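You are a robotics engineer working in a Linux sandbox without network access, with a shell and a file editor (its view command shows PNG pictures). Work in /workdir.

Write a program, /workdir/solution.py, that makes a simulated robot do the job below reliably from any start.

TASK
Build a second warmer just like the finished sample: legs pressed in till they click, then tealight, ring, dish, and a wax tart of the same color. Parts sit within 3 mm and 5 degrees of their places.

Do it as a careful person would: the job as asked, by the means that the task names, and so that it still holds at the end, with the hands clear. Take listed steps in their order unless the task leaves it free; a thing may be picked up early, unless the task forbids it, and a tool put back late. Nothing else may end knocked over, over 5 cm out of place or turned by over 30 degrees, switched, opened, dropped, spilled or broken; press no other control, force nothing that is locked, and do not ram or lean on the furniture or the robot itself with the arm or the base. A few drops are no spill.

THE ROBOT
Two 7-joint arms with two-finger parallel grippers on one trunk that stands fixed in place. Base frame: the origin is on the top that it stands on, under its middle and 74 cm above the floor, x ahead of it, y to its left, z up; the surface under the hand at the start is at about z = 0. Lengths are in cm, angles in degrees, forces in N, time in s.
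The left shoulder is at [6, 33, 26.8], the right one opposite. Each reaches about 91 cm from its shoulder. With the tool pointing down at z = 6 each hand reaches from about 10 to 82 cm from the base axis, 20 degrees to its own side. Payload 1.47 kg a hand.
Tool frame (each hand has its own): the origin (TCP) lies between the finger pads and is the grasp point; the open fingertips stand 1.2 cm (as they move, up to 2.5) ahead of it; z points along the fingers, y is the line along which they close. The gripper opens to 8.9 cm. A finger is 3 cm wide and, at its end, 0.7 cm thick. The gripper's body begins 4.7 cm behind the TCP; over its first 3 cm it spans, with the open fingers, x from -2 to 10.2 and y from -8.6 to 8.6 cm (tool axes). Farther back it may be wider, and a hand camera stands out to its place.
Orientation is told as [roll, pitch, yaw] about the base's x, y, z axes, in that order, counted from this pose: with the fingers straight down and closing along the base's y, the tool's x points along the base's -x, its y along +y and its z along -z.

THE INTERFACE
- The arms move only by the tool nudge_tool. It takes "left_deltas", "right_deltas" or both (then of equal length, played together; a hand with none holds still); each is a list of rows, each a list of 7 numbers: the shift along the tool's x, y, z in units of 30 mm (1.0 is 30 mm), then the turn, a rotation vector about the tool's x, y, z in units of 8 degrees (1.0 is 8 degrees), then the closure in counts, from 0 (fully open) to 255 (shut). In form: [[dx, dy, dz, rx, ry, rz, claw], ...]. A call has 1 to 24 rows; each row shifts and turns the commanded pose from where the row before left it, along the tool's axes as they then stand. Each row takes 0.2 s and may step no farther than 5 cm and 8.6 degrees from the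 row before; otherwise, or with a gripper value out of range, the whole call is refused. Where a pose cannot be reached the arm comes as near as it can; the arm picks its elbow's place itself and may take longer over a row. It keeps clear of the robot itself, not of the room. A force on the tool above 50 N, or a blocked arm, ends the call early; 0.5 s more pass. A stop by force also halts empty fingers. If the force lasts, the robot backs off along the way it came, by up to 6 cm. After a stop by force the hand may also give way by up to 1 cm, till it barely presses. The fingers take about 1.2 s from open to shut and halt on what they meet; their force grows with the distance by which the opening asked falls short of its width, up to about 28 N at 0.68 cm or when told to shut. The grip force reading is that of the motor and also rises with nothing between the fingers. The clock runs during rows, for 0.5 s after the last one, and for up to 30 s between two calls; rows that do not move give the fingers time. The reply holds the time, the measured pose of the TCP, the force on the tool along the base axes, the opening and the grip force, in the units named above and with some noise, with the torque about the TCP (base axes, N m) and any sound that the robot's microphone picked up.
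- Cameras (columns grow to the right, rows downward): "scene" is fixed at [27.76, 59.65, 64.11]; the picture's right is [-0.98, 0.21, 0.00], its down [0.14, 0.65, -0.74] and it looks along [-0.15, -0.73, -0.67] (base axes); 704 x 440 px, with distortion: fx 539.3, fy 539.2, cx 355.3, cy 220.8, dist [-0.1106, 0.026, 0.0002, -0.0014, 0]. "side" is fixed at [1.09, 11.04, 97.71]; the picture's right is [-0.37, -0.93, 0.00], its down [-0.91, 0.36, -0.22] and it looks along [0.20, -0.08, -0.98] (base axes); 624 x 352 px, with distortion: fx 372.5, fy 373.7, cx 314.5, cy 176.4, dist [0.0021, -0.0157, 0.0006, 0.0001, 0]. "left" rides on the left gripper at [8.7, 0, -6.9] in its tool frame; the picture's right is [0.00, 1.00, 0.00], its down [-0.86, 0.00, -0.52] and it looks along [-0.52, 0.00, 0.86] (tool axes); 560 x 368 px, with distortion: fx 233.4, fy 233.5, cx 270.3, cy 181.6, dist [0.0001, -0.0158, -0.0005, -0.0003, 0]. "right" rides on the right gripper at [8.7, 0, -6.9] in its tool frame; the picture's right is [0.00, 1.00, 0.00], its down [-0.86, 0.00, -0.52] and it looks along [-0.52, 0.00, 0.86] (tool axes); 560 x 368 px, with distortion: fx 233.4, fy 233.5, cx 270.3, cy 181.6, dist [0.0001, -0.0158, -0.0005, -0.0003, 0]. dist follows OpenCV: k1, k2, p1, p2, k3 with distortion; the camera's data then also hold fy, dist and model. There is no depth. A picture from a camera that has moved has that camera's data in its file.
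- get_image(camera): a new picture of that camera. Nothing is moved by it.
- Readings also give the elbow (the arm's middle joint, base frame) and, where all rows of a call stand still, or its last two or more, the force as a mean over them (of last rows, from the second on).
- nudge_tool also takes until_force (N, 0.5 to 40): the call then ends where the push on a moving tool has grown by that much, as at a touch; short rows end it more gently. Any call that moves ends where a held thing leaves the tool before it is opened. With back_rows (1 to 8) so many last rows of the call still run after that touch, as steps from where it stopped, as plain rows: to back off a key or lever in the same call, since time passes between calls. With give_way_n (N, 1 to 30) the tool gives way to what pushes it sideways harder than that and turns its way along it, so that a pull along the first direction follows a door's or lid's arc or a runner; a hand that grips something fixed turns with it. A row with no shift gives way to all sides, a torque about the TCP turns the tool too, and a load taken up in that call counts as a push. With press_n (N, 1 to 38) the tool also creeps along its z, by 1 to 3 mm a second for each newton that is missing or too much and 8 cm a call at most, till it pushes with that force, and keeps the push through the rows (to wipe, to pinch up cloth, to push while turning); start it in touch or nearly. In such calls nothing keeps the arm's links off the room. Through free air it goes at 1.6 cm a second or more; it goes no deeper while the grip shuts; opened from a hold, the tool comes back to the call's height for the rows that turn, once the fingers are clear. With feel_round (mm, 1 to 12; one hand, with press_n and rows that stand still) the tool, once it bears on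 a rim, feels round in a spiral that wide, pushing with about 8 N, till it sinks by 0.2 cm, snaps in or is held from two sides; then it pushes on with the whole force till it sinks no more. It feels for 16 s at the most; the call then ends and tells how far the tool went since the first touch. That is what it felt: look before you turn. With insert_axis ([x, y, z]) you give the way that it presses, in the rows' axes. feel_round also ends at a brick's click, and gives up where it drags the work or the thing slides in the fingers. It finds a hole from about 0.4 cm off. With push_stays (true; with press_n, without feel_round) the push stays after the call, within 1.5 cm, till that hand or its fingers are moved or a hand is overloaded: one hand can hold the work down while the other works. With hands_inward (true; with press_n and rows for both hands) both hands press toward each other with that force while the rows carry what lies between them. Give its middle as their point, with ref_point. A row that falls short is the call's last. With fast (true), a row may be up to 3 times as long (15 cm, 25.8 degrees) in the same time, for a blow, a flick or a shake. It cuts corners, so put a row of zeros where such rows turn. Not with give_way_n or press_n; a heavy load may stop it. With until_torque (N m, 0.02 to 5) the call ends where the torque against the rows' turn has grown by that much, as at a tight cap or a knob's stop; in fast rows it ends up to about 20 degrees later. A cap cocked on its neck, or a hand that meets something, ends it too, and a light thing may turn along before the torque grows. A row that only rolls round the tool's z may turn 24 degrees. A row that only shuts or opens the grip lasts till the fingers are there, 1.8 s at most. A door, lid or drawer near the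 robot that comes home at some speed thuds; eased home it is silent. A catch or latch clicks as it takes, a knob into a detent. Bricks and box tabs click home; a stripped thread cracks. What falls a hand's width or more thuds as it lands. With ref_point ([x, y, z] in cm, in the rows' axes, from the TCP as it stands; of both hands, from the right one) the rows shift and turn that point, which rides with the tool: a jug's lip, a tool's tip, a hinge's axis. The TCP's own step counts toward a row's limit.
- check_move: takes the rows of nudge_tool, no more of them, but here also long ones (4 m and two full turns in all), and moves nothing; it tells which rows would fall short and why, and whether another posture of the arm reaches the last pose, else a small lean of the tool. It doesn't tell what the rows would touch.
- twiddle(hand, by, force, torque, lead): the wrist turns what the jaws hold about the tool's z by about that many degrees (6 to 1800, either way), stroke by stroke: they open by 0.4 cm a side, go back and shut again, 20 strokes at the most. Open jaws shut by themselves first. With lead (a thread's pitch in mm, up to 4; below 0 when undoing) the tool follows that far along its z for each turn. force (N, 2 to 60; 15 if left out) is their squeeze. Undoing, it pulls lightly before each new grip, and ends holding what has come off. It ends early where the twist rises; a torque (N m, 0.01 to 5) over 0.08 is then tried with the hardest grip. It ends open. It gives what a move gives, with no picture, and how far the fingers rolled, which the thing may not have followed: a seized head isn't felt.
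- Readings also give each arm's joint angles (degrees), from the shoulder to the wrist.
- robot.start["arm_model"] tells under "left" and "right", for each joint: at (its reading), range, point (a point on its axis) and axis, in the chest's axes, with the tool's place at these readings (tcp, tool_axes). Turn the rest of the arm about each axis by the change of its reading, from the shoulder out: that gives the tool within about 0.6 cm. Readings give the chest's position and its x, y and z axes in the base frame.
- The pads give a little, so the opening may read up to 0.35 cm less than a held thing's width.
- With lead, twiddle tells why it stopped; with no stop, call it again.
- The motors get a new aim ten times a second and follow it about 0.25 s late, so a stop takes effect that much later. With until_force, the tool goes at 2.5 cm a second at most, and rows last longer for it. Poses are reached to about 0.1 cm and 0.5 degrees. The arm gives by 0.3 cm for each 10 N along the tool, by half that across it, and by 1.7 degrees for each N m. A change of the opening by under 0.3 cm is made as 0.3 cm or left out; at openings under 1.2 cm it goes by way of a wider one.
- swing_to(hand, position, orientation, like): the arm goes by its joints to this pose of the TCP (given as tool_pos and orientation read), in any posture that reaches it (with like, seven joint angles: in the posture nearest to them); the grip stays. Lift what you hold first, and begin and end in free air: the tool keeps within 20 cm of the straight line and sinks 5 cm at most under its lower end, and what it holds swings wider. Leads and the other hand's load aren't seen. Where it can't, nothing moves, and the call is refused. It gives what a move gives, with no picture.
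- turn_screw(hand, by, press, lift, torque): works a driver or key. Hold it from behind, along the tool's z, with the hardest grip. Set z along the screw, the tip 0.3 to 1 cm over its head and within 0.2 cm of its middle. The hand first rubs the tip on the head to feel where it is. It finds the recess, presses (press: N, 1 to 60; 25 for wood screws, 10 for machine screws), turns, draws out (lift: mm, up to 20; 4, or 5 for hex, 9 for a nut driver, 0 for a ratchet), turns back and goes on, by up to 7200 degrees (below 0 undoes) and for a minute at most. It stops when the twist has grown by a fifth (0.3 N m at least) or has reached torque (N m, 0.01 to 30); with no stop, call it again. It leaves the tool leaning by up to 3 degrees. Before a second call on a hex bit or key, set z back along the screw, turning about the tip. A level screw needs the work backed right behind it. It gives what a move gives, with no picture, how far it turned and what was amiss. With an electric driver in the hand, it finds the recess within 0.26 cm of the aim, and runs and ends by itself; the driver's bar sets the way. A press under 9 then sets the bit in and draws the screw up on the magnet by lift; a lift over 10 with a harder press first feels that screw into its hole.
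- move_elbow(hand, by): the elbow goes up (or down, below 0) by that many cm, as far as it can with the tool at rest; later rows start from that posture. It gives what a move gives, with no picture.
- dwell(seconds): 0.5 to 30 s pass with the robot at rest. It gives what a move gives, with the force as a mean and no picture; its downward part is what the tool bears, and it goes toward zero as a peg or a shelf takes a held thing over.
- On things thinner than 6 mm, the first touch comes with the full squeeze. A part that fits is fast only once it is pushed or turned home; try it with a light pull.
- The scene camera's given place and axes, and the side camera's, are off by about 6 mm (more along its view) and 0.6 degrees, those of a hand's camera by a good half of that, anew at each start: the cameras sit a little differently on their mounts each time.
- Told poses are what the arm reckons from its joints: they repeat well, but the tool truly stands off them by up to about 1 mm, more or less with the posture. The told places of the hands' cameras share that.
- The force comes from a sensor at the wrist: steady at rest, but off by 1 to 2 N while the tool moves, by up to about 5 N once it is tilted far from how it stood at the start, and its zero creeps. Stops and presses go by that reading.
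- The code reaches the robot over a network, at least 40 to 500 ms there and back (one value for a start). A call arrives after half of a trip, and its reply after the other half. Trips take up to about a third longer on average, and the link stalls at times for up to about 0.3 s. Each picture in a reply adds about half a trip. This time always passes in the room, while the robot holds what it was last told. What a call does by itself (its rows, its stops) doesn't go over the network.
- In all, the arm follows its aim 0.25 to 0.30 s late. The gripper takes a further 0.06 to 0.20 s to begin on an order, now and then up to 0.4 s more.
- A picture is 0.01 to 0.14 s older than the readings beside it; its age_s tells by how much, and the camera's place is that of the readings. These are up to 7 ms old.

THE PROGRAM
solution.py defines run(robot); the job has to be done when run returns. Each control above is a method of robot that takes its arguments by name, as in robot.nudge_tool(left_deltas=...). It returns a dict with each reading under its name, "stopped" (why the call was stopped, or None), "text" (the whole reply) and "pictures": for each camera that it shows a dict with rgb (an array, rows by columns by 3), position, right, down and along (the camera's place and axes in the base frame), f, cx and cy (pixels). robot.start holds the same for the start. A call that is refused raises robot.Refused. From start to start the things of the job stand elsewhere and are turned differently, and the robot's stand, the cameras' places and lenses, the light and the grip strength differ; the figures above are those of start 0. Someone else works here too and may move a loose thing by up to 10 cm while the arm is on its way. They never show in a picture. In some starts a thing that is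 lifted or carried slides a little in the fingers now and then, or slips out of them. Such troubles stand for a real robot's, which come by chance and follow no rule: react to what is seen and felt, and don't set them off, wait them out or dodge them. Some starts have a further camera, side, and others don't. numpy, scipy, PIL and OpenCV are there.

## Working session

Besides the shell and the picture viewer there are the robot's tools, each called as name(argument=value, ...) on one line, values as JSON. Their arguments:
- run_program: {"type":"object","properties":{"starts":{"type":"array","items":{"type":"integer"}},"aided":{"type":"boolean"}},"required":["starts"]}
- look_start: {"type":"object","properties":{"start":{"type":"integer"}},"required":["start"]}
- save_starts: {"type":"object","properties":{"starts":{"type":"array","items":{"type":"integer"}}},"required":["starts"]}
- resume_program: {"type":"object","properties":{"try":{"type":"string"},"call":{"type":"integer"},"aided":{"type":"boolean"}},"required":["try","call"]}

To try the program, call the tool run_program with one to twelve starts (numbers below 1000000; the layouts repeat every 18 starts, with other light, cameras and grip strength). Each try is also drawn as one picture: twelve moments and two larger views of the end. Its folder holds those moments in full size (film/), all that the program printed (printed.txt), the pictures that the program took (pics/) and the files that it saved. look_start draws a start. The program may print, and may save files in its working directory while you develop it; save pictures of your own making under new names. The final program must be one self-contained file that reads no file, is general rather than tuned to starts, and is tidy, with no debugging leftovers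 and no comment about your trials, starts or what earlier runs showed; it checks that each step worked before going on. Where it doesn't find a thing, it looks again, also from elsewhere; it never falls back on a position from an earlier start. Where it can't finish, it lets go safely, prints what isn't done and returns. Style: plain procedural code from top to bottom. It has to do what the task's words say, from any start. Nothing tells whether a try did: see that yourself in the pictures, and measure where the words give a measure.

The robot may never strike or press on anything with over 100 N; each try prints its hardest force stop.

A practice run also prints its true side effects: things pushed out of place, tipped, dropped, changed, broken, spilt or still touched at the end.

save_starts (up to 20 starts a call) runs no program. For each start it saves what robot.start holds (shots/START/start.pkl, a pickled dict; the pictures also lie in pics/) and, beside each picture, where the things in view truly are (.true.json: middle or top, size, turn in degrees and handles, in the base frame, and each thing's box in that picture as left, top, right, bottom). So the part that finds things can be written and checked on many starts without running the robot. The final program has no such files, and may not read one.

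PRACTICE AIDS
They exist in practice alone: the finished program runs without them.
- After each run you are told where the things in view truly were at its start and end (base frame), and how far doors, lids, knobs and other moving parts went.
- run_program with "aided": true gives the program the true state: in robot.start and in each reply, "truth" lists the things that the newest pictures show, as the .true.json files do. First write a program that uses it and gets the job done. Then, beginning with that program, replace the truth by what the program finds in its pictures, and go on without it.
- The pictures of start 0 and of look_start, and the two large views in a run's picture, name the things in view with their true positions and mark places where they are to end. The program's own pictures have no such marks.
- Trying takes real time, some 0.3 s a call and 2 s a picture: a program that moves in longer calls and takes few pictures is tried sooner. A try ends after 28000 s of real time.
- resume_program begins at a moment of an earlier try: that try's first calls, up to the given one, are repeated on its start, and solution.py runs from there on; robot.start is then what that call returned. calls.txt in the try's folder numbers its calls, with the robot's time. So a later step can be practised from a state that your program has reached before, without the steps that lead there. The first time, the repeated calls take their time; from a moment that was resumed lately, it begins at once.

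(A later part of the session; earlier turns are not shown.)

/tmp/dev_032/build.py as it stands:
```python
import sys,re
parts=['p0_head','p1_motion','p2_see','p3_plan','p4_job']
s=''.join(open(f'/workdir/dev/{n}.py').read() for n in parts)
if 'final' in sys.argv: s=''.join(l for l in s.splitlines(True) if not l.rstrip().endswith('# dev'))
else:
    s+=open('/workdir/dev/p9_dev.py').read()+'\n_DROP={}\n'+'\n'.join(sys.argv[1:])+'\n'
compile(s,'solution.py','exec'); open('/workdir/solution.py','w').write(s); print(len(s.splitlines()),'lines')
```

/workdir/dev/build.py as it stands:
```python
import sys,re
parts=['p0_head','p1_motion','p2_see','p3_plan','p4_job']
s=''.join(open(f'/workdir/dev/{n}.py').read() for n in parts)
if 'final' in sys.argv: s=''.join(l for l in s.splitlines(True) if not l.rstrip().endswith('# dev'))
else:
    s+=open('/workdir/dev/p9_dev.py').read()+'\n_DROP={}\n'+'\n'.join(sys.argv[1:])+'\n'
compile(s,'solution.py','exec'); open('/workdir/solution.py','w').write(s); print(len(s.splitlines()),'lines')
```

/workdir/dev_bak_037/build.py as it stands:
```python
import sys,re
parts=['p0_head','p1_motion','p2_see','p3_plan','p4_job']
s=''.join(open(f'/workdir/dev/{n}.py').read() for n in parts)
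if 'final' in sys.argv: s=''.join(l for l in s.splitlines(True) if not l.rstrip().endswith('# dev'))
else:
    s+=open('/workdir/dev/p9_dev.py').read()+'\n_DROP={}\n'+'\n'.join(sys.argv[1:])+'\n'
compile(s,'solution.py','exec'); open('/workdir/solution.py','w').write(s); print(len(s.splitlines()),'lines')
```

```bash
cd /workdir; python3 dev/build.py "_DROP={'leg':(0.7,2,3,30)}"
```

```text
1868 lines
```

run_program(starts=[33,34,35,36,37,39,40,41], aided=true)

```text
start 33: the program ran to its end; ended at 764 s after 545 calls; force stops 0; side effects: none; picture: runs/044_start33/film.png
truly, at the start (base frame, cm): warmer base middle [19.8, -20.5, 1.2], turned 8.0 degrees; tall tealight middle [11.6, 13.3, 1.1], turned -83.0 degrees; warmer ring middle [28.4, -36.2, 1.1], turned -18.0 degrees; warmer dish middle [20.3, -58.5, 1.3], turned -158.0 degrees; pink wax tart middle [6.5, -6.3, 0.9], turned 123.0 degrees; brass leg middle [21.9, 3.1, 5.9], turned -100.0 degrees; brass leg middle [21.0, -1.8, 5.9], turned -100.0 degrees; brass leg middle [20.1, -6.8, 5.9], turned -100.0 degrees; green wax tart middle [29.0, -47.0, 0.9], turned -90.0 degrees; ring rest middle [33.4, -35.6, 0.5], turned -67.0 degrees; leaflet middle [50.6, -60.0, 13.3], turned 90.0 degrees; sample warmer middle [40.0, -22.0, 7.7], turned -90.0 degrees; leg block middle [21.0, -1.8, 1.0], turned -100.0 degrees; teal party t-shirt middle [71.4, 13.0, 0.2], its own corners (two of the hem, then the upper outer ends) [[94.5, 29.7, 0.2], [94.5, -3.6, 0.2], [59.9, -12.2, 0.3], [59.9, 38.2, 0.3]], the middle of its top edge [51.1, 13.0, 0.2], 100% lying open; carousel turntable middle [68.0, -32.0, 10.3], turned 90.0 degrees
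truly, at the end (base frame, cm): warmer base middle [19.8, -20.5, 1.2], turned 7.0 degrees; tall tealight middle [19.7, -20.5, 2.7], turned -49.0 degrees; warmer ring middle [19.8, -20.6, 10.0], turned 7.0 degrees; warmer dish middle [19.8, -20.6, 10.1], turned -1.0 degrees; pink wax tart middle [19.7, -20.5, 10.2], turned -159.0 degrees; brass leg middle [23.1, -21.9, 6.3], turned 89.0 degrees; brass leg middle [16.9, -22.7, 6.3], turned -5.0 degrees; brass leg middle [19.3, -16.9, 6.3], turned -109.0 degrees
Setback: the leg slipped out of the fingers.
Setback: the leg slipped out of the fingers.
The warmer is built.

start 34: the program ran to its end; ended at 523 s after 398 calls; force stops 0; side effects: none; picture: runs/044_start34/film.png
truly, at the start (base frame, cm): warmer base middle [16.9, -11.5, 1.2], turned -58.0 degrees; tall tealight middle [24.3, 11.5, 1.1], turned -87.0 degrees; warmer ring middle [24.9, -32.5, 1.4], turned 163.0 degrees; warmer dish middle [22.9, -53.0, 1.3], turned 150.0 degrees; pink wax tart middle [44.2, -2.5, 0.9], turned 167.0 degrees; brass leg middle [30.2, -2.2, 5.9], turned -82.0 degrees; brass leg middle [30.9, -7.2, 5.9], turned -82.0 degrees; brass leg middle [31.6, -12.1, 5.9], turned -82.0 degrees; leaflet middle [55.6, -55.0, 13.3], turned 90.0 degrees; green wax tart middle [34.0, -42.0, 0.9], turned -90.0 degrees; ring rest middle [21.9, -34.5, 0.5], turned -108.0 degrees; sample warmer middle [45.0, -17.0, 7.7], turned -90.0 degrees; leg block middle [30.9, -7.2, 1.0], turned -82.0 degrees; carousel turntable middle [73.0, -27.0, 10.3], turned 90.0 degrees; cream chime candle middle [74.0, -70.7, 5.8], turned 90.0 degrees
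truly, at the end (base frame, cm): warmer base middle [16.9, -11.5, 1.2], turned -58.0 degrees; tall tealight middle [16.9, -11.5, 2.7], turned -131.0 degrees; warmer ring middle [16.9, -11.6, 10.0], turned -178.0 degrees; warmer dish middle [16.9, -11.5, 10.1], turned -133.0 degrees; pink wax tart middle [16.8, -11.6, 10.2], turned 162.0 degrees; brass leg middle [17.0, -15.1, 6.3], turned -38.0 degrees; brass leg middle [13.7, -9.9, 6.3], turned -114.0 degrees; brass leg middle [19.9, -9.6, 6.3], turned -97.0 degrees
Setback: the leg slipped out of the fingers.
Setback: the leg slipped out of the fingers.
The warmer is built.

start 35: the program ran to its end; ended at 1749 s after 1094 calls; force stops 0; side effects: none; picture: runs/044_start35/film.png
truly, at the start (base frame, cm): warmer base middle [28.4, -33.0, 1.2], turned -178.0 degrees; tall tealight middle [14.5, -17.5, 1.1], turned -173.0 degrees; warmer ring middle [62.5, -52.3, 0.4], turned 156.0 degrees; warmer dish middle [38.2, -52.1, 1.3], turned -168.0 degrees; pink wax tart middle [29.9, 3.1, 0.9], turned 136.0 degrees; brass leg middle [29.6, -16.0, 5.9], turned -39.0 degrees; brass leg middle [33.5, -19.2, 5.9], turned -39.0 degrees; brass leg middle [37.4, -22.3, 5.9], turned -39.0 degrees; sample warmer middle [50.9, -15.6, 7.7], turned -45.0 degrees; leg block middle [33.5, -19.2, 1.0], turned -39.0 degrees; ring rest middle [48.4, -39.3, 0.5], turned -45.0 degrees; carousel turntable middle [77.8, -2.8, 10.3], turned 135.0 degrees; green wax tart middle [60.8, -41.0, 0.9], turned -45.0 degrees; teal party t-shirt middle [48.3, 31.4, 0.2], its own corners (two of the hem, then the upper outer ends) [[53.0, 59.5, 0.2], [76.5, 36.0, 0.2], [58.1, 5.4, 0.3], [22.4, 41.1, 0.3]], the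 middle of its top edge [34.0, 17.0, 0.2], 100% lying open
truly, at the end (base frame, cm): warmer base middle [23.9, -36.2, 1.2], turned 152.0 degrees; tall tealight middle [14.5, -17.5, 1.1], turned -173.0 degrees; warmer ring middle [62.5, -52.3, 0.4], turned 156.0 degrees; warmer dish middle [38.2, -52.1, 1.3], turned -168.0 degrees; pink wax tart middle [29.9, 3.1, 0.9], turned 136.0 degrees; brass leg middle [29.6, -16.0, 5.9], turned -39.0 degrees; brass leg middle [22.2, -39.4, 6.3], turned -10.0 degrees; brass leg middle [27.5, -36.1, 6.3], turned -42.0 degrees
Setback: the leg slipped out of the fingers.
Setback: the leg slipped out of the fingers.
Setback: the warmer is no longer where it was.
Setback: the base was not found.
Setback: the left arm fell short of its goal.
Setback: the left arm fell short of its goal.
Setback: the base was not found.
Setback: the base was not found.
Not done: leg 2, leg 3, tealight, ring, dish, tart, centering the tart.

start 36: the program ran to its end; ended at 871 s after 576 calls; force stops 0; side effects: none; picture: runs/044_start36/film.png
truly, at the start (base frame, cm): warmer base middle [24.7, -0.1, 1.2], turned -92.0 degrees; tall tealight middle [10.3, 1.0, 1.1], turned -114.0 degrees; warmer ring middle [31.0, -15.9, 0.4], turned 140.0 degrees; warmer dish middle [19.8, -37.2, 1.3], turned -32.0 degrees; pink wax tart middle [18.0, 19.6, 0.9], turned -168.0 degrees; brass leg middle [42.2, 18.3, 5.9], turned -115.0 degrees; brass leg middle [40.2, 13.8, 5.9], turned -115.0 degrees; brass leg middle [38.1, 9.3, 5.9], turned -115.0 degrees; carousel turntable middle [68.0, -12.0, 10.3], turned 90.0 degrees; leaflet middle [50.6, -40.0, 13.3], turned 90.0 degrees; leg block middle [40.2, 13.8, 1.0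], turned -115.0 degrees; sample warmer middle [40.0, -2.0, 7.7], turned -90.0 degrees; fan wheel middle [84.0, -18.5, 1.4], turned 90.0 degrees; carousel base middle [76.0, -40.0, 0.9], turned 90.0 degrees; green wax tart middle [29.0, -27.0, 0.9], turned -90.0 degrees; cream chime candle middle [69.0, -55.7, 5.8], turned 90.0 degrees
truly, at the end (base frame, cm): warmer base middle [24.7, 0.0, 1.2], turned -93.0 degrees; tall tealight middle [24.6, 0.0, 2.7], turned 137.0 degrees; warmer ring middle [24.7, 0.0, 10.0], turned -93.0 degrees; warmer dish middle [24.8, 0.2, 10.1], turned 162.0 degrees; pink wax tart middle [24.7, 0.1, 10.2], turned -168.0 degrees; brass leg middle [22.8, -3.0, 6.3], turned -146.0 degrees; brass leg middle [28.3, -0.2, 6.3], turned 93.0 degrees; brass leg middle [23.0, 3.2, 6.3], turned -93.0 degrees
Setback: the leg slipped out of the fingers.
Setback: the leg slipped out of the fingers.
The warmer is built.

start 37: the program ran to its end; ended at 822 s after 622 calls; force stops 0; side effects: none; picture: runs/044_start37/film.png
truly, at the start (base frame, cm): warmer base middle [18.3, 2.1, 1.2], turned -124.0 degrees; tall tealight middle [32.1, 29.4, 1.1], turned -25.0 degrees; warmer ring middle [18.7, -15.7, 1.4], turned 92.0 degrees; warmer dish middle [21.6, -31.1, 1.3], turned -26.0 degrees; pink wax tart middle [11.8, 22.4, 0.9], turned 76.0 degrees; brass leg middle [40.3, 18.3, 5.9], turned -115.0 degrees; brass leg middle [38.2, 13.8, 5.9], turned -115.0 degrees; brass leg middle [36.0, 9.3, 5.9], turned -115.0 degrees; sample warmer middle [45.0, -2.0, 7.7], turned -90.0 degrees; leg block middle [38.2, 13.8, 1.0], turned -115.0 degrees; green wax tart middle [34.0, -27.0, 0.9], turned -90.0 degrees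; ring rest middle [21.3, -16.6, 0.5], turned -90.0 degrees; leaflet middle [55.6, -40.0, 13.3], turned 90.0 degrees; carousel turntable middle [73.0, -12.0, 10.3], turned 90.0 degrees
truly, at the end (base frame, cm): warmer base middle [18.4, 2.1, 1.2], turned -126.0 degrees; tall tealight middle [18.4, 2.0, 2.7], turned -47.0 degrees; warmer ring middle [18.4, 2.1, 10.0], turned -6.0 degrees; warmer dish middle [18.3, 2.1, 10.1], turned -91.0 degrees; pink wax tart middle [18.3, 2.1, 10.2], turned -126.0 degrees; brass leg middle [15.1, 0.6, 6.3], turned -125.0 degrees; brass leg middle [18.8, 5.7, 6.3], turned -160.0 degrees; brass leg middle [21.3, 0.0, 6.3], turned -78.0 degrees
Setback: the leg slipped out of the fingers.
Setback: the right arm was stopped.
Setback: the leg slipped out of the fingers.
Setback: the leg slipped out of the fingers.
Setback: the leg did not go into its seat.
The warmer is built.

start 39: the program ran to its end; ended at 557 s after 426 calls; force stops 0; side effects: none; picture: runs/044_start39/film.png
truly, at the start (base frame, cm): warmer base middle [27.5, -9.9, 1.2], turned -90.0 degrees; tall tealight middle [12.2, -13.5, 1.1], turned 13.0 degrees; warmer ring middle [35.2, -26.4, 1.4], turned -135.0 degrees; warmer dish middle [6.5, -22.6, 1.3], turned -130.0 degrees; pink wax tart middle [20.5, 1.0, 0.9], turned -171.0 degrees; brass leg middle [37.5, 15.5, 5.9], turned -98.0 degrees; brass leg middle [36.8, 10.6, 5.9], turned -98.0 degrees; brass leg middle [36.1, 5.6, 5.9], turned -98.0 degrees; leg block middle [36.8, 10.6, 1.0], turned -98.0 degrees; sample warmer middle [45.0, -12.0, 7.7], turned -90.0 degrees; green wax tart middle [34.0, -37.0, 0.9], turned -90.0 degrees; ring rest middle [30.6, -26.0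, 0.5], turned -108.0 degrees; leaflet middle [55.6, -50.0, 13.3], turned 90.0 degrees
truly, at the end (base frame, cm): warmer base middle [27.5, -9.9, 1.2], turned -90.0 degrees; tall tealight middle [27.5, -10.0, 2.7], turned 60.0 degrees; warmer ring middle [27.5, -9.9, 10.0], turned -90.0 degrees; warmer dish middle [27.6, -10.0, 10.1], turned 49.0 degrees; pink wax tart middle [27.6, -9.9, 10.2], turned 113.0 degrees; brass leg middle [25.7, -6.8, 6.3], turned -42.0 degrees; brass leg middle [25.7, -13.1, 6.3], turned -125.0 degrees; brass leg middle [31.1, -9.9, 6.3], turned -99.0 degrees
Setback: the leg slipped out of the fingers.
Setback: the leg slipped out of the fingers.
The warmer is built.

start 40: the program ran to its end; ended at 678 s after 444 calls; force stops 0; side effects: none; picture: runs/044_start40/film.png
truly, at the start (base frame, cm): warmer base middle [45.2, -37.7, 1.2], turned -5.0 degrees; tall tealight middle [22.0, -43.9, 1.1], turned -139.0 degrees; warmer ring middle [41.5, -55.6, 0.4], turned 140.0 degrees; warmer dish middle [53.6, -70.4, 1.3], turned 140.0 degrees; pink wax tart middle [39.1, -6.9, 0.9], turned 101.0 degrees; brass leg middle [24.3, -20.1, 5.9], turned -41.0 degrees; brass leg middle [28.1, -23.3, 5.9], turned -41.0 degrees; brass leg middle [31.9, -26.6, 5.9], turned -41.0 degrees; ring rest middle [55.5, -46.3, 0.5], turned -45.0 degrees; sample warmer middle [58.0, -22.6, 7.7], turned -45.0 degrees; teal party t-shirt middle [55.4, 24.3, 0.2], its own corners (two of the hem, then the upper outer ends) [[60.0, 52.5, 0.2], [83.6, 28.9, 0.2], [65.1, -1.7, 0.3], [29.5, 34.0, 0.3]], the middle of its top edge [41.1, 10.0, 0.2], 100% lying open; leg block middle [28.1, -23.3, 1.0], turned -41.0 degrees
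truly, at the end (base frame, cm): warmer base middle [45.2, -37.6, 1.2], turned -5.0 degrees; tall tealight middle [45.3, -37.6, 2.7], turned -129.0 degrees; warmer ring middle [45.3, -37.6, 10.0], turned 115.0 degrees; warmer dish middle [45.3, -37.7, 10.1], turned 135.0 degrees; pink wax tart middle [45.2, -37.6, 10.2], turned 71.0 degrees; brass leg middle [45.5, -34.1, 6.3], turned -31.0 degrees; brass leg middle [42.0, -39.2, 6.3], turned -24.0 degrees; brass leg middle [48.2, -39.7, 6.3], turned 175.0 degrees
Setback: the leg slipped out of the fingers.
Setback: the leg slipped out of the fingers.
The warmer is built.

start 41: the program ran to its end; ended at 664 s after 443 calls; force stops 0; side effects: none; picture: runs/044_start41/film.png
truly, at the start (base frame, cm): warmer base middle [34.3, -32.7, 1.2], turned -53.0 degrees; tall tealight middle [15.3, -0.1, 1.1], turned 92.0 degrees; warmer ring middle [54.3, -61.9, 0.4], turned 153.0 degrees; warmer dish middle [41.7, -49.6, 1.3], turned 112.0 degrees; pink wax tart middle [17.8, -26.1, 0.9], turned 37.0 degrees; brass leg middle [22.9, -4.8, 5.9], turned -36.0 degrees; brass leg middle [26.9, -7.8, 5.9], turned -36.0 degrees; brass leg middle [31.0, -10.7, 5.9], turned -36.0 degrees; sample warmer middle [50.9, -15.6, 7.7], turned -45.0 degrees; leg block middle [26.9, -7.8, 1.0], turned -36.0 degrees; ring rest middle [48.4, -39.3, 0.5], turned -45.0 degrees; carousel turntable middle [77.8, -2.8, 10.3], turned 135.0 degrees; green wax tart middle [60.8, -41.0, 0.9], turned -45.0 degrees; teal party t-shirt middle [48.3, 31.4, 0.2], its own corners (two of the hem, then the upper outer ends) [[53.0, 59.5, 0.2], [76.5, 36.0, 0.2], [58.1, 5.4, 0.3], [22.4, 41.1, 0.3]], the middle of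 its top edge [34.0, 17.0, 0.2], 100% lying open
truly, at the end (base frame, cm): warmer base middle [34.3, -32.7, 1.2], turned -53.0 degrees; tall tealight middle [34.3, -32.8, 2.7], turned 71.0 degrees; warmer ring middle [34.3, -32.7, 10.0], turned 67.0 degrees; warmer dish middle [34.3, -32.7, 10.1], turned 177.0 degrees; pink wax tart middle [34.2, -32.7, 10.2], turned 113.0 degrees; brass leg middle [31.0, -31.3, 6.3], turned -50.0 degrees; brass leg middle [34.7, -36.3, 6.3], turned -28.0 degrees; brass leg middle [37.2, -30.6, 6.3], turned -39.0 degrees
Setback: the leg slipped out of the fingers.
Setback: the leg slipped out of the fingers.
Setback: the fingers did not close on the tart.
The warmer is built.
```

```bash
cd /workdir; cut -c1-200 runs/044_start35/log.txt | head -120
```

```text
70 #7 survey [50.80 -15.70 0.00] [0.03 0.33] standing 3 base 0.96 [ 29. -33.] leg 0.82 [ 37. -22.] tealight 0.91 [ 14. -18.] ring 0.87 [ 63. -52.] dish 0.93 [ 39. -53.] tart 0.88 [30.  3.] 
80 #8 work 0.06 [28.89 -32.94 -0.00] 119.76  | err [0.49 0.06 -0.00] tilt 0 yaw 32
80 #8 find work 0.93 [28.88 -32.95 0.02] 31.64  | err [0.48 0.05 0.02] tilt 0 yaw 32
108 #12 calibrate left 0.95 [-0.07 0.22 0.28 0.00 -0.00 -0.00] [28.55 -33.19 0.00]  | err [0.15 -0.19 0.00] tilt 0 yaw 32
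144 #16 calibrate right 0.94 [0.62 0.06 0.65 -0.00 -0.00 0.01] [28.33 -33.10 0.00]  | err [-0.07 -0.10 0.00] tilt 0 yaw 32
151 #17 leg in base 0 0.18 [-0.11 0.01 0.13] 
151 #17 leg in base 1 0.00 [0.00 0.00 0.00] 
151 #17 leg in base 2 0.18 [-0.09 -0.10 0.13] 
151 #17 recognize leg 0.94 [37.35 -22.34 1.30]  | err [-0.05 -0.04 -0.00] tilt 0 yaw 51
156 #17 grip leg right cost 0.46 yaw -210.00 lean 0.00 crowd 0.00 at [0.00 0.00 7.73] True 
158 #18 pregrasp leg 0.75 [37.31 -22.33 1.30]  | err [-0.09 -0.03 0.00] tilt 0 yaw 51
172 #19 load leg 0.94 [-0.02 0.01 0.04] in tool [-0.03 0.04 7.64] [31.42 -31.26 5.22]  | err [0.02 -0.06 0.02] tilt 0 yaw 82
172 #19 work 0.97 [28.36 -33.07 -0.02] 31.35  | err [-0.04 -0.07 -0.02] tilt 0 yaw 32
179 #19 feel leg 0 0 left 0.18 True off [0.04 0.02] 
187 #19 press 9 [-0.36 -0.02 -0.72] F [-0.50 2.50 16.40] False 
195 #20 work 0.92 [28.35 -33.08 -0.06] 31.21  | err [-0.05 -0.08 -0.06] tilt 0 yaw 32
201 #20 pin 0.58 
211 #20 press 11 [0.01 0.06 -0.49] F [-1.40 3.20 26.50] True 
220 #21 leg in base 0 0.00 [0.00 0.00 0.00] 
220 #21 leg in base 1 0.27 [-0.30 0.43 -0.24] 
220 #21 recognize leg 0.94 [33.45 -19.17 1.30]  | err [-0.05 0.03 -0.00] tilt 0 yaw 51
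224 #21 grip leg right cost 1.68 yaw -195.00 lean 0.00 crowd 0.00 at [0.00 0.00 7.73] True 
225 #22 pregrasp leg 0.77 [33.43 -19.20 1.30]  | err [-0.07 -0.00 0.00] tilt 0 yaw 51
240 #23 load leg 0.88 [-0.02 -0.04 -0.04] in tool [-0.04 0.02 7.74] [28.39 -36.74 5.12]  | err [-0.01 -0.04 0.12] tilt 0 yaw 104
240 #23 work 0.88 [28.34 -33.12 -0.03] 31.30  | err [-0.06 -0.12 -0.03] tilt 0 yaw 32
246 #23 FORCED DROP leg [28.52 -36.70 13.27] 
246 #23 DROP ended 
246 #23 PRINT Setback: the leg slipped out of the fingers. 
255 #24 leg in base 0 0.32 [-0.13 0.25 0.16] 
255 #24 leg in base 1 0.94 [-0.02 0.03 -0.00] 
259 #24 grip leg right cost 2.12 yaw -133.70 lean 15.00 crowd 0.00 at [0.27 -0.00 7.64] True 
260 #25 pregrasp leg 0.94 [28.44 -36.72 1.66]  | err [-0.06 -0.12 -0.04] tilt 0 yaw 113
275 #25 FORCED DROP leg [25.51 -31.34 20.58] 
275 #25 DROP ended 
275 #25 PRINT Setback: the leg slipped out of the fingers. 
284 #26 leg in base 0 0.05 [0.05 -0.06 0.00] 
284 #26 leg in base 1 0.14 [-0.04 0.19 -0.09] 
284 #26 bar 0.98 48 [20.61 -38.34 0.70] 
297 #28 bar 0.63 120 [22.61 -30.04 0.70] 
297 #28 bar 0.95 114 [26.21 -37.54 0.70] 
297 #28 fallen 0.32 0.18 0.15 0.28 0.31 0.34 [-0.06 0.14 0.99] [25.16 -34.74 5.85]  | err [0.36 -0.94 -0.45] tilt 0 yaw 84
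301 #29 leg in base 0 0.00 [-0.24 -0.12 0.14] 
301 #29 leg in base 1 0.08 [-0.04 0.12 -0.05] 
301 #29 bar 0.96 45 [21.51 -37.14 0.70] 
318 #31 bar 0.29 90 [30.11 -30.04 0.70] 
318 #31 bar 0.89 141 [28.61 -36.64 0.70] 
318 #31 fallen 0.13 0.12 0.18 0.14 0.19 0.20 [0.09 -0.07 -0.99] [29.08 -37.46 2.89]  | err [4.28 -3.66 -3.41] tilt 0 yaw 84
325 #32 work 0.09 [27.91 -32.66 -0.02] 32.14  | err [1.41 -2.06 -0.02] tilt 0 yaw 2
325 #32 find work 0.77 [26.49 -30.65 -0.01] 1.83  | err [-0.01 -0.05 -0.01] tilt 0 yaw 2
376 #40 survey [50.80 -16.30 0.00] [0.03 0.33] standing 1 base 0.87 [ 27. -30.] leg 0.87 [ 30. -16.] tealight 0.90 [ 15. -18.] ring 0.88 [ 62. -52.] dish 0.94 [ 38. -52.] tart 0.96 [30.  3.] 
390 #41 leg in base 0 0.14 [-0.17 0.03 0.07] 
390 #41 leg in base 1 0.89 [0.16 -0.15 -0.05] 
394 #41 grip leg left cost 2.56 yaw 61.83 lean 15.00 crowd 0.00 at [-0.27 0.00 7.64] True 
396 #42 pregrasp leg 0.90 [24.98 -33.90 1.66]  | err [0.18 -0.10 -0.04] tilt 0 yaw 84
413 #43 load leg 0.56 [0.03 -0.07 -4.66] in tool [-2.98 -0.20 11.92] [24.62 -27.67 0.50]  | err [0.02 0.13 -4.70] tilt 17 yaw 18
413 #43 work 0.02 [26.28 -31.18 -0.00] 2.22  | err [2.48 -5.08 -2.70] tilt 17 yaw 57
413 #43 PRINT Setback: the warmer is no longer where it was. 
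435 #44 work 0.01 [27.34 -30.66 -0.02] 1.19  | err [16.24 -108.26 -23.02] tilt 14 yaw 70
440 #45 work 0.01 [26.61 -30.78 0.00] 1.29  | err [15.41 -108.48 -22.90] tilt 14 yaw 70
476 #50 load leg 0.54 [0.02 0.03 -0.16] in tool [-3.06 -0.17 12.07] [28.75 12.46 25.85]  | err [-1.25 0.06 -4.75] tilt 42 yaw 1
483 #51 load leg 0.32 [-0.07 -0.06 0.25] in tool [-2.96 -0.07 11.84] [34.69 42.44 26.04]  | err [0.89 -0.76 -4.56] tilt 41 yaw 31
488 #52 load leg 0.25 [0.04 -0.00 -2.51] in tool [-4.08 -0.15 14.36] [33.22 28.84 23.25]  | err [1.12 0.54 -7.35] tilt 41 yaw 91
494 #53 load leg 0.12 [0.03 -0.02 -1.43] in tool [-3.68 -0.14 13.36] [27.34 56.25 24.40]  | err [0.14 1.15 -6.20] tilt 41 yaw 31
494 #53 survey [50.20 -16.30 0.00] [0.03 0.33] standing 3 base 0.38 [26. 38.] leg 0.91 [ 30. -16.] tealight 0.94 [ 15. -18.] ring 0.88 [ 62. -53.] dish 0.94 [ 39. -52.] tart 0.66 [30.  3.] 
512 #54 work 0.02 [26.75 -30.03 -0.00] 1.04  | err [15.45 -108.03 -22.90] tilt 17 yaw 72
518 #55 work 0.00 [26.49 -30.65 -0.00] 1.83  | err [15.19 -108.65 -22.90] tilt 18 yaw 73
521 #56 work 0.00 [26.49 -30.65 -0.00] 1.83  | err [15.19 -108.65 -22.90] tilt 18 yaw 73
561 #61 load leg 0.42 [-0.04 0.01 0.20] in tool [-2.94 -0.16 11.90] [31.54 7.89 25.95]  | err [-1.26 -0.21 -4.65] tilt 45 yaw 13
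569 #62 load leg 0.24 [-0.04 -0.09 0.01] in tool [-2.92 -0.05 11.90] [37.92 38.87 25.95]  | err [1.02 -0.53 -4.65] tilt 44 yaw 43
574 #63 load leg 0.22 [-0.01 -0.03 -1.59] in tool [-3.62 -0.13 13.34] [35.92 25.36 24.37]  | err [0.92 0.76 -6.23] tilt 44 yaw 103
579 #64 load leg 0.19 [0.06 -0.05 0.06] in tool [-2.95 -0.10 11.82] [29.89 52.26 26.07]  | err [-0.11 1.16 -4.53] tilt 44 yaw 43
579 #64 survey [50.20 -15.70 0.00] [0.03 0.33] standing 3 base 0.43 [40. 51.] leg 0.83 [ 30. -17.] tealight 0.92 [ 15. -18.] ring 0.85 [ 62. -52.] dish 0.94 [ 38. -52.] tart 0.66 [30.  3.] 
596 #65 work 0.03 [26.36 -30.12 0.01] 2.17  | err [14.96 -108.42 -22.79] tilt 20 yaw 74
603 #66 work 0.00 [26.49 -30.65 -0.00] 1.83  | err [15.09 -108.95 -22.80] tilt 20 yaw 74
606 #67 work 0.00 [26.49 -30.65 -0.00] 1.83  | err [15.09 -108.95 -22.80] tilt 20 yaw 74
648 #72 load leg 0.46 [-0.03 -0.02 0.23] in tool [-2.81 -0.17 11.71] [34.62 3.41 26.14]  | err [-1.18 -0.49 -4.36] tilt 46 yaw 24
655 #73 load leg 0.31 [0.02 -0.11 -0.95] in tool [-3.16 -0.07 12.59] [41.34 35.27 25.23]  | err [1.24 -0.33 -5.27] tilt 46 yaw 55
660 #74 load leg 0.20 [-0.01 -0.04 -0.40] in tool [-3.01 -0.15 12.06] [38.65 21.70 25.74]  | err [0.85 0.90 -4.86] tilt 46 yaw 115
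665 #75 load leg 0.23 [0.05 -0.05 -1.09] in tool [-3.32 -0.13 12.67] [32.36 48.30 25.10]  | err [-0.34 1.20 -5.50] tilt 46 yaw 54
665 #75 survey [50.50 -16.00 0.00] [0.03 0.33] standing 3 base 0.31 [23. 45.] leg 0.88 [ 30. -16.] tealight 0.90 [ 15. -18.] ring 0.88 [ 62. -52.] dish 0.94 [ 38. -52.] tart 0.45 [30.  3.] 
665 #75 PRINT Setback: the base was not found. 
683 #76 work 0.01 [26.43 -30.39 0.00] 1.85  | err [14.83 -108.79 -22.80] tilt 21 yaw 74
688 #77 work 0.01 [26.59 -30.67 0.00] 1.14  | err [14.99 -109.07 -22.80] tilt 21 yaw 74
723 #82 load leg 0.48 [-0.04 0.07 -0.22] in tool [-2.85 -0.11 11.93] [28.57 12.40 25.97]  | err [-1.33 0.10 -4.63] tilt 48 yaw 2
731 #83 load leg 0.26 [-0.01 -0.04 -0.03] in tool [-2.85 -0.08 11.96] [34.96 42.33 26.02]  | err [1.06 -0.87 -4.68] tilt 47 yaw 31
736 #84 load leg 0.32 [-0.01 -0.03 -0.68] in tool [-3.15 -0.08 12.53] [33.34 28.85 25.39]  | err [1.24 0.45 -5.31] tilt 47 yaw 92
741 #85 load leg 0.23 [0.04 -0.02 -0.12] in tool [-2.92 -0.06 12.03] [27.44 56.46 25.88]  | err [0.24 1.26 -4.72] tilt 47 yaw 32
741 #85 survey [50.20 -16.30 0.00] [0.03 0.33] standing 3 base 0.42 [27. 37.] leg 0.91 [ 30. -16.] tealight 0.94 [ 15. -18.] ring 0.88 [ 62. -52.] dish 0.95 [ 38. -52.] tart 0.62 [30.  3.] 
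762 #86 work 0.03 [26.41 -31.55 0.00] 2.86  | err [14.91 -110.05 -22.60] tilt 22 yaw 76
769 #87 work 0.00 [26.49 -30.65 -0.00] 1.83  | err [14.89 -109.25 -22.60] tilt 22 yaw 76
781 #88 work 0.00 [26.49 -30.65 -0.00] 1.83  | err [14.89 -109.25 -22.60] tilt 23 yaw 76
824 #93 load leg 0.47 [-0.04 -0.03 -0.17] in tool [-2.89 -0.14 12.10] [31.49 7.95 25.86]  | err [-1.41 -0.15 -4.84] tilt 49 yaw 13
831 #94 load leg 0.22 [-0.01 -0.04 -0.79] in tool [-3.21 -0.10 12.82] [38.28 38.88 25.01]  | err [1.28 -0.62 -5.59] tilt 48 yaw 43
837 #95 load leg 0.26 [-0.02 -0.06 -0.37] in tool [-3.08 -0.09 12.41] [36.02 25.34 25.48]  | err [1.12 0.74 -5.12] tilt 48 yaw 103
842 #96 load leg 0.23 [0.11 0.03 -0.08] in tool [-2.90 -0.03 12.19] [29.96 52.48 25.77]  | err [0.06 1.38 -4.83] tilt 48 yaw 43
842 #96 survey [50.20 -16.00 0.00] [0.03 0.33] standing 3 base 0.42 [41. 50.] leg 0.84 [ 30. -17.] tealight 0.92 [ 15. -17.] ring 0.85 [ 62. -52.] dish 0.94 [ 39. -52.] tart 0.56 [30.  3.] 
860 #97 work 0.03 [27.25 -29.94 0.03] 0.94  | err [15.65 -108.54 -22.47] tilt 23 yaw 76
867 #98 work 0.00 [26.49 -30.65 -0.00] 1.83  | err [14.89 -109.25 -22.50] tilt 23 yaw 76
870 #99 work 0.00 [26.49 -30.65 -0.00] 1.83  | err [14.89 -109.35 -22.50] tilt 23 yaw 76
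910 #104 load leg 0.48 [-0.03 -0.05 0.31] in tool [-2.72 -0.17 11.84] [34.44 3.33 26.07]  | err [-1.46 -0.47 -4.53] tilt 49 yaw 25
917 #105 load leg 0.25 [-0.03 -0.08 -0.00] in tool [-2.72 -0.09 11.84] [41.35 35.27 26.00]  | err [1.35 -0.33 -4.50] tilt 49 yaw 55
922 #105 PRINT Setback: the left arm fell short of its goal. 
938 #106 work 0.02 [26.80 -30.17 -0.00] 0.81  | err [15.10 -108.87 -22.60] tilt 24 yaw 77
944 #107 work 0.01 [26.80 -30.62 -0.00] 1.06  | err [15.10 -109.32 -22.60] tilt 24 yaw 77
979 #112 load leg 0.37 [-0.01 0.03 0.20] in tool [-2.62 -0.14 11.67] [28.39 12.59 26.35]  | err [-1.51 0.19 -4.25] tilt 50 yaw 1
986 #113 load leg 0.35 [-0.01 -0.10 -0.03] in tool [-2.68 -0.09 11.90] [34.94 42.34 26.08]  | err [1.14 -0.96 -4.52] tilt 49 yaw 31
992 #114 load leg 0.25 [0.01 -0.04 0.16] in tool [-2.65 -0.13 11.70] [33.34 28.98 26.31]  | err [1.34 0.58 -4.29] tilt 49 yaw 91
997 #115 load leg 0.16 [0.01 -0.01 -2.01] in tool [-3.57 -0.16 13.66] [27.30 56.53 24.08]  | err [0.20 1.43 -6.52] tilt 49 yaw 31
997 #115 survey [50.20 -16.30 0.00] [0.03 0.33] standing 3 base 0.42 [27. 37.] leg 0.91 [ 30. -16.] tealight 0.94 [ 15. -18.] ring 0.88 [ 62. -52.] dish 0.95 [ 38. -52.] tart 0.62 [30.  3.] 
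1016 #116 work 0.01 [26.79 -30.45 -0.00] 1.65  | err [15.09 -109.05 -22.60] tilt 24 yaw 77
1021 #117 work 0.00 [26.49 -30.65 -0.00] 1.83  | err [14.79 -109.25 -22.60] tilt 24 yaw 77
1034 #118 work 0.00 [26.49 -30.65 -0.00] 1.83  | err [14.79 -109.35 -22.60] tilt 24 yaw 77
1075 #123 load leg 0.30 [-0.03 -0.06 -2.75] in tool [-3.85 -0.24 14.34] [31.48 7.84 23.40]  | err [-1.42 -0.16 -7.20] tilt 50 yaw 13
1082 #124 load leg 0.24 [-0.02 -0.02 -1.12] in tool [-3.20 -0.15 12.86] [38.16 38.80 24.99]  | err [1.26 -0.60 -5.61] tilt 49 yaw 43
1088 #125 load leg 0.29 [-0.01 -0.06 -2.71] in tool [-3.90 -0.12 14.28] [36.07 25.40 23.37]  | err [1.17 0.80 -7.23] tilt 49 yaw 103
1093 #126 load leg 0.25 [0.19 0.01 0.01] in tool [-2.71 0.02 11.83] [29.99 52.51 26.05]  | err [-0.01 1.41 -4.45] tilt 49 yaw 43
1093 #126 survey [50.50 -16.00 0.00] [0.03 0.33] standing 3 base 0.44 [30. 32.] leg 0.83 [ 30. -17.] tealight 0.92 [ 15. -17.] ring 0.85 [ 62. -52.] dish 0.94 [ 39. -52.] tart 0.55 [30.  3.] 
1110 #127 work 0.02 [26.38 -30.33 0.00] 2.16  | err [14.58 -108.93 -22.70] tilt 24 yaw 76
1117 #128 work 0.00 [26.49 -30.65 -0.00] 1.83  | err [14.69 -109.25 -22.70] tilt 24 yaw 77
1120 #129 work 0.00 [26.49 -30.65 -0.00] 1.83  | err [14.69 -109.25 -22.70] tilt 24 yaw 77
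```

View /workdir/runs/044_start35/film.png

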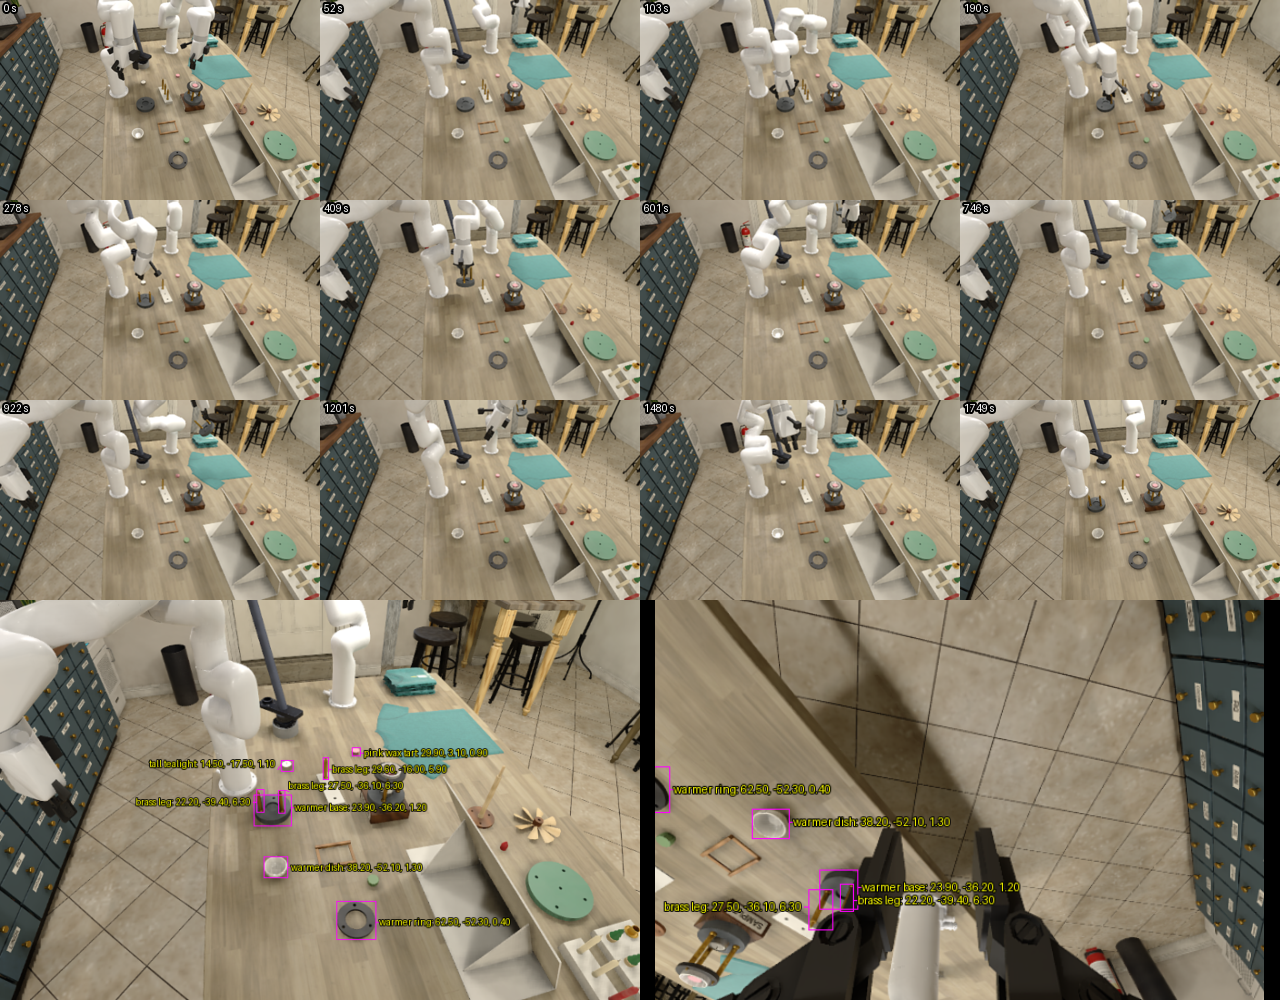

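```bash
cd /workdir; awk '$1>175 && $1<280' runs/044_start35/moves.txt | grep -v check | cut -c1-230; grep -l "leg in base [012] 0\.[6-9]" runs/*/log.txt
```

```text
175.2 right 4 {'until_force': 4} [31.47, -31.08, 10.89] [0.8, 0.2, -179.0] F [-0.5, -0.2, -0.8] w 1.19 q56 16 47 el 53  
179.0 right 22 {'until_force': 3} [31.47, -31.08, 9.5] [0.7, 0.2, -179.0] F [-0.4, -0.3, 0.1] w 1.19 q56 16 43 el 54  stopped in row 16 (right hand): the force on the tool changed by as much as was asked; the commanded pose now li
179.9 right 1 {} [31.49, -31.08, 9.5] [0.7, 0.2, -179.0] F [-1.3, -0.2, 2.6] w 1.19 q56 16 43 el 54  
180.8 right 1 {} [31.5, -31.11, 9.49] [0.5, 0.2, -179.0] F [-2.2, 0.5, 7.4] w 1.19 q56 16 43 el 54  
181.7 right 1 {} [31.53, -31.05, 9.47] [0.6, 0.3, -179.0] F [-2.0, -0.7, 10.7] w 1.15 q56 16 43 el 54  
182.6 right 1 {} [31.53, -31.07, 9.46] [0.5, 0.5, -179.0] F [-1.7, 0.3, 12.6] w 1.15 q56 17 42 el 54  
183.5 right 1 {} [31.56, -31.02, 9.44] [0.7, 0.6, -179.0] F [-1.4, -0.7, 15.7] w 1.15 q56 17 42 el 54  
184.6 right 1 {} [31.63, -31.06, 9.47] [0.5, 0.4, -178.9] F [-0.2, 0.8, 19.6] w 1.15 q56 16 42 el 54  
185.5 right 1 {} [31.6, -31.05, 9.46] [0.6, 0.6, -178.9] F [0.5, 0.6, 20.9] w 1.15 q56 17 42 el 54  
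186.4 right 1 {} [31.6, -31.02, 9.39] [0.8, 0.5, -178.8] F [1.3, 1.8, 23.2] w 1.15 q56 16 42 el 54  
187.4 right 1 {} [31.11, -31.1, 8.78] [0.6, -0.4, -179.2] F [-0.9, 2.2, 16.5] w 1.15 q56 17 42 el 54  
188.3 right 1 {} [31.22, -31.07, 8.83] [0.5, -0.5, -179.1] F [-3.7, 0.2, 2.9] w 1.15 q56 16 42 el 54  
190.1 right 1 {} [31.23, -31.07, 8.84] [0.4, -0.4, -179.1] F [-0.3, 0.0, 0.1] w 3.17 q56 16 42 el 54  
191.3 right 3 {} [31.41, -31.08, 10.32] [0.2, 0.1, -179.1] F [-0.4, -0.1, -0.2] w 3.17 q56 16 45 el 54  
192.4 right 2 {} [31.4, -31.07, 17.79] [0.3, 0.4, -179.1] F [-0.2, -0.8, 0.1] w 3.17 q56 13 63 el 51  
193.9 right 1 {'until_force': 7} [31.45, -31.17, 16.5] [0.0, -0.1, -178.6] F [-0.5, -0.3, 0.0] w 3.17 q56 13 60 el 52  
194.8 right 1 {} [31.47, -31.17, 16.52] [0.0, 0.0, -178.5] F [-0.4, -0.2, -0.1] w 3.17 q56 13 60 el 52  
197.0 right 6 {'until_force': 4} [31.5, -31.2, 13.49] [0.0, -0.1, -178.5] F [-0.4, -0.1, 0.3] w 3.17 q56 14 53 el 53  
199.7 right 10 {'until_force': 3} [31.48, -31.19, 12.49] [0.0, 0.0, -178.5] F [-0.5, -0.2, 0.1] w 3.17 q56 15 51 el 53  
201.2 right 1 {} [31.47, -31.2, 12.48] [-0.3, 0.4, -179.0] F [-0.3, -0.1, 0.2] w 0.58 q56 15 51 el 53  
202.0 right 1 {} [31.5, -31.19, 12.48] [-0.3, 0.4, -179.0] F [-0.7, -0.2, 2.7] w 0.58 q56 15 51 el 53  
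202.9 right 1 {} [31.55, -31.2, 12.47] [-0.3, 0.6, -179.0] F [-1.1, 0.2, 6.4] w 0.58 q56 15 50 el 53  
203.8 right 1 {} [31.58, -31.18, 12.47] [-0.1, 0.6, -179.0] F [-0.7, 0.3, 9.7] w 0.58 q56 15 50 el 53  
204.7 right 1 {} [31.54, -31.15, 12.47] [0.0, 0.8, -179.0] F [0.0, -0.4, 11.1] w 0.58 q56 15 50 el 53  
205.6 right 1 {} [31.57, -31.23, 12.46] [-0.5, 0.6, -178.9] F [-0.4, -0.2, 14.8] w 0.58 q56 15 50 el 53  
206.6 right 1 {} [31.6, -31.13, 12.43] [0.0, 0.6, -178.8] F [-0.4, 0.1, 18.2] w 0.58 q56 15 50 el 53  
207.5 right 1 {} [31.45, -31.24, 12.38] [-0.5, 0.6, -178.7] F [-0.5, 0.1, 19.0] w 0.58 q56 15 50 el 53  
208.4 right 1 {} [31.5, -31.16, 12.19] [-0.3, 0.4, -179.2] F [-0.4, -0.1, 19.3] w 0.58 q56 15 50 el 53  
209.3 right 1 {} [31.48, -31.22, 12.09] [-0.2, 0.3, -179.1] F [-0.1, 0.2, 20.4] w 0.58 q56 15 50 el 53  
210.2 right 1 {} [31.56, -31.2, 12.0] [-0.3, 0.5, -179.1] F [0.4, 0.8, 21.7] w 0.58 q56 15 49 el 53  
211.1 right 1 {} [31.48, -31.14, 11.99] [-0.3, 0.4, -179.0] F [-1.7, 3.1, 26.7] w 0.58 q56 15 49 el 53 snap 
212.0 right 1 {} [31.46, -31.15, 11.99] [-0.2, 0.2, -179.0] F [0.2, 0.3, 0.5] w 0.58 q56 15 49 el 53  
213.5 right 1 {} [31.46, -31.15, 11.99] [-0.2, 0.2, -179.0] F [-0.4, 0.0, -0.2] w 3.2 q56 15 49 el 53  
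215.0 right 4 {} [31.53, -31.2, 13.53] [-0.2, 0.3, -179.0] F [-0.5, 0.0, 0.0] w 3.2 q56 14 53 el 53  
216.1 right 2 {} [31.42, -31.2, 21.0] [-0.2, 0.4, -179.0] F [-0.4, -0.1, -0.1] w 3.2 q56 12 69 el 51  
218.6 right 5 {} [35.68, -17.62, 16.5] [0.4, 0.2, -149.6] F [-0.7, -0.4, -0.1] w 3.2 q56 14 54 el 55  
219.5 right 1 {'until_force': 7} [35.69, -17.63, 16.49] [-0.1, -0.3, -149.7] F [-0.5, -0.1, -0.1] w 3.2 q56 14 54 el 55  
222.8 right 7 {} [33.47, -19.21, 16.51] [0.1, 0.0, 165.0] F [-0.3, 0.0, -0.2] w 3.2 q56 22 58 el 54  
223.7 right 1 {'until_force': 7} [33.42, -19.13, 16.51] [0.1, 0.0, 165.0] F [-0.5, -0.1, -0.1] w 3.2 q56 22 58 el 54  
224.6 right 1 {} [33.42, -19.13, 16.51] [0.0, 0.0, 165.0] F [-0.5, -0.2, -0.1] w 3.2 q56 22 58 el 54  
226.7 right 2 {'until_force': 6} [33.39, -19.22, 13.54] [0.1, -0.1, 165.1] F [-0.2, -0.2, 0.1] w 3.2 q56 23 51 el 54  
229.0 right 7 {'until_force': 5} [33.44, -19.19, 9.56] [0.0, 0.0, 165.0] F [-0.4, -0.1, 0.1] w 3.2 q56 23 41 el 55  
230.9 right 6 {'until_force': 4} [33.43, -19.21, 9.01] [0.0, 0.0, 165.0] F [-0.6, -0.1, 0.2] w 3.2 q56 23 40 el 55  
232.4 right 1 {} [33.43, -19.21, 9.0] [0.0, 0.0, 165.1] F [-0.5, 0.2, 0.2] w 1.19 q56 23 40 el 55  
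233.7 right 3 {} [33.44, -19.17, 12.03] [0.0, 0.0, 165.0] F [-0.5, 0.0, -1.2] w 1.19 q56 23 47 el 55  
236.2 right 8 {} [28.33, -36.71, 20.58] [-0.3, 0.1, -148.8] F [-0.2, 0.1, -1.0] w 1.15 q56 0 71 el 49  
240.0 right 2 {'until_force': 7} [28.41, -36.68, 12.86] [0.2, 0.0, -149.0] F [-0.5, 0.2, -0.7] w 1.15 q56 -1 55 el 51  
241.8 right 1 {} [28.38, -36.69, 12.92] [0.2, 0.5, -148.5] F [-0.5, -0.1, 0.0] w 2.09 q56 -1 55 el 51  
245.5 right 10 {} [28.52, -36.7, 13.27] [0.4, 0.7, -148.5] F [-0.9, 0.2, 1.0] w 0.0 q56 -1 55 el 51 snap stopped in row 10 (right hand): the held thing left the tool; the commanded pose is now the measured one
250.6 right 1 {} [28.52, -36.7, 13.26] [0.4, 0.8, -148.5] F [-0.5, 0.2, 0.1] w 3.2 q56 -1 55 el 51  
252.1 right 4 {} [28.49, -36.69, 18.26] [0.4, 0.8, -148.5] F [-0.6, 0.1, 0.0] w 3.2 q56 -1 66 el 49  
254.3 right 5 {} [31.22, -36.69, 16.46] [0.2, 0.0, 179.9] F [-0.3, 0.0, -0.1] w 3.2 q56 5 59 el 52  
255.2 right 1 {'until_force': 7} [31.21, -36.69, 16.57] [0.1, 0.0, -180.0] F [-0.5, -0.1, -0.2] w 3.2 q56 5 59 el 52  
258.6 right 8 {} [29.99, -35.14, 16.54] [-0.3, -14.9, -133.4] F [-0.7, -0.1, -0.2] w 3.2 q56 -7 68 el 54  
259.4 right 1 {'until_force': 7} [29.92, -35.06, 16.55] [0.2, -14.9, -133.7] F [-0.6, -0.1, -0.1] w 3.2 q56 -7 68 el 54  
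260.4 right 1 {} [29.92, -35.06, 16.55] [0.2, -14.9, -133.7] F [-0.7, 0.0, 0.0] w 3.2 q56 -7 68 el 54  
262.5 right 2 {'until_force': 6} [29.39, -35.64, 13.63] [0.1, -15.0, -133.7] F [-0.4, 0.1, 0.2] w 3.2 q56 -8 62 el 54  
264.8 right 7 {'until_force': 5} [28.69, -36.43, 9.84] [0.1, -14.9, -133.7] F [-0.3, -0.1, 0.2] w 3.2 q56 -10 53 el 55  
266.7 right 6 {'until_force': 4} [28.6, -36.52, 9.26] [0.1, -14.9, -133.7] F [-0.6, 0.2, 0.3] w 3.2 q56 -10 52 el 55  
268.1 right 1 {} [28.6, -36.52, 9.26] [0.1, -14.9, -133.7] F [-0.6, 0.2, 0.2] w 1.19 q56 -10 52 el 55  
269.4 right 3 {} [28.57, -36.55, 12.37] [0.1, -15.3, -133.6] F [-0.4, 0.2, -6.7] w 1.19 q56 -8 60 el 54  
272.0 right 8 {} [25.5, -31.35, 20.58] [-0.1, -15.0, -178.6] F [-0.6, 0.1, 0.3] w 2.09 q56 8 84 el 51 thud 
275.1 right 10 {} [25.51, -31.34, 20.58] [0.0, -15.0, -178.6] F [-0.6, 0.1, 0.2] w 0.0 q56 8 84 el 51  
runs/021_start13/log.txt
runs/021_start14/log.txt
runs/021_start15/log.txt
runs/022_start12/log.txt
runs/022_start14/log.txt
runs/022_start16/log.txt
runs/023_start17/log.txt
runs/030_start18/log.txt
runs/030_start19/log.txt
runs/030_start22/log.txt
runs/030_start24/log.txt
runs/030_start25/log.txt
runs/032_start27/log.txt
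runs/032_start30/log.txt
runs/032_start31/log.txt
runs/044_start34/log.txt
runs/044_start35/log.txt
runs/044_start37/log.txt
runs/044_start39/log.txt
runs/044_start40/log.txt
runs/044_start41/log.txt
```

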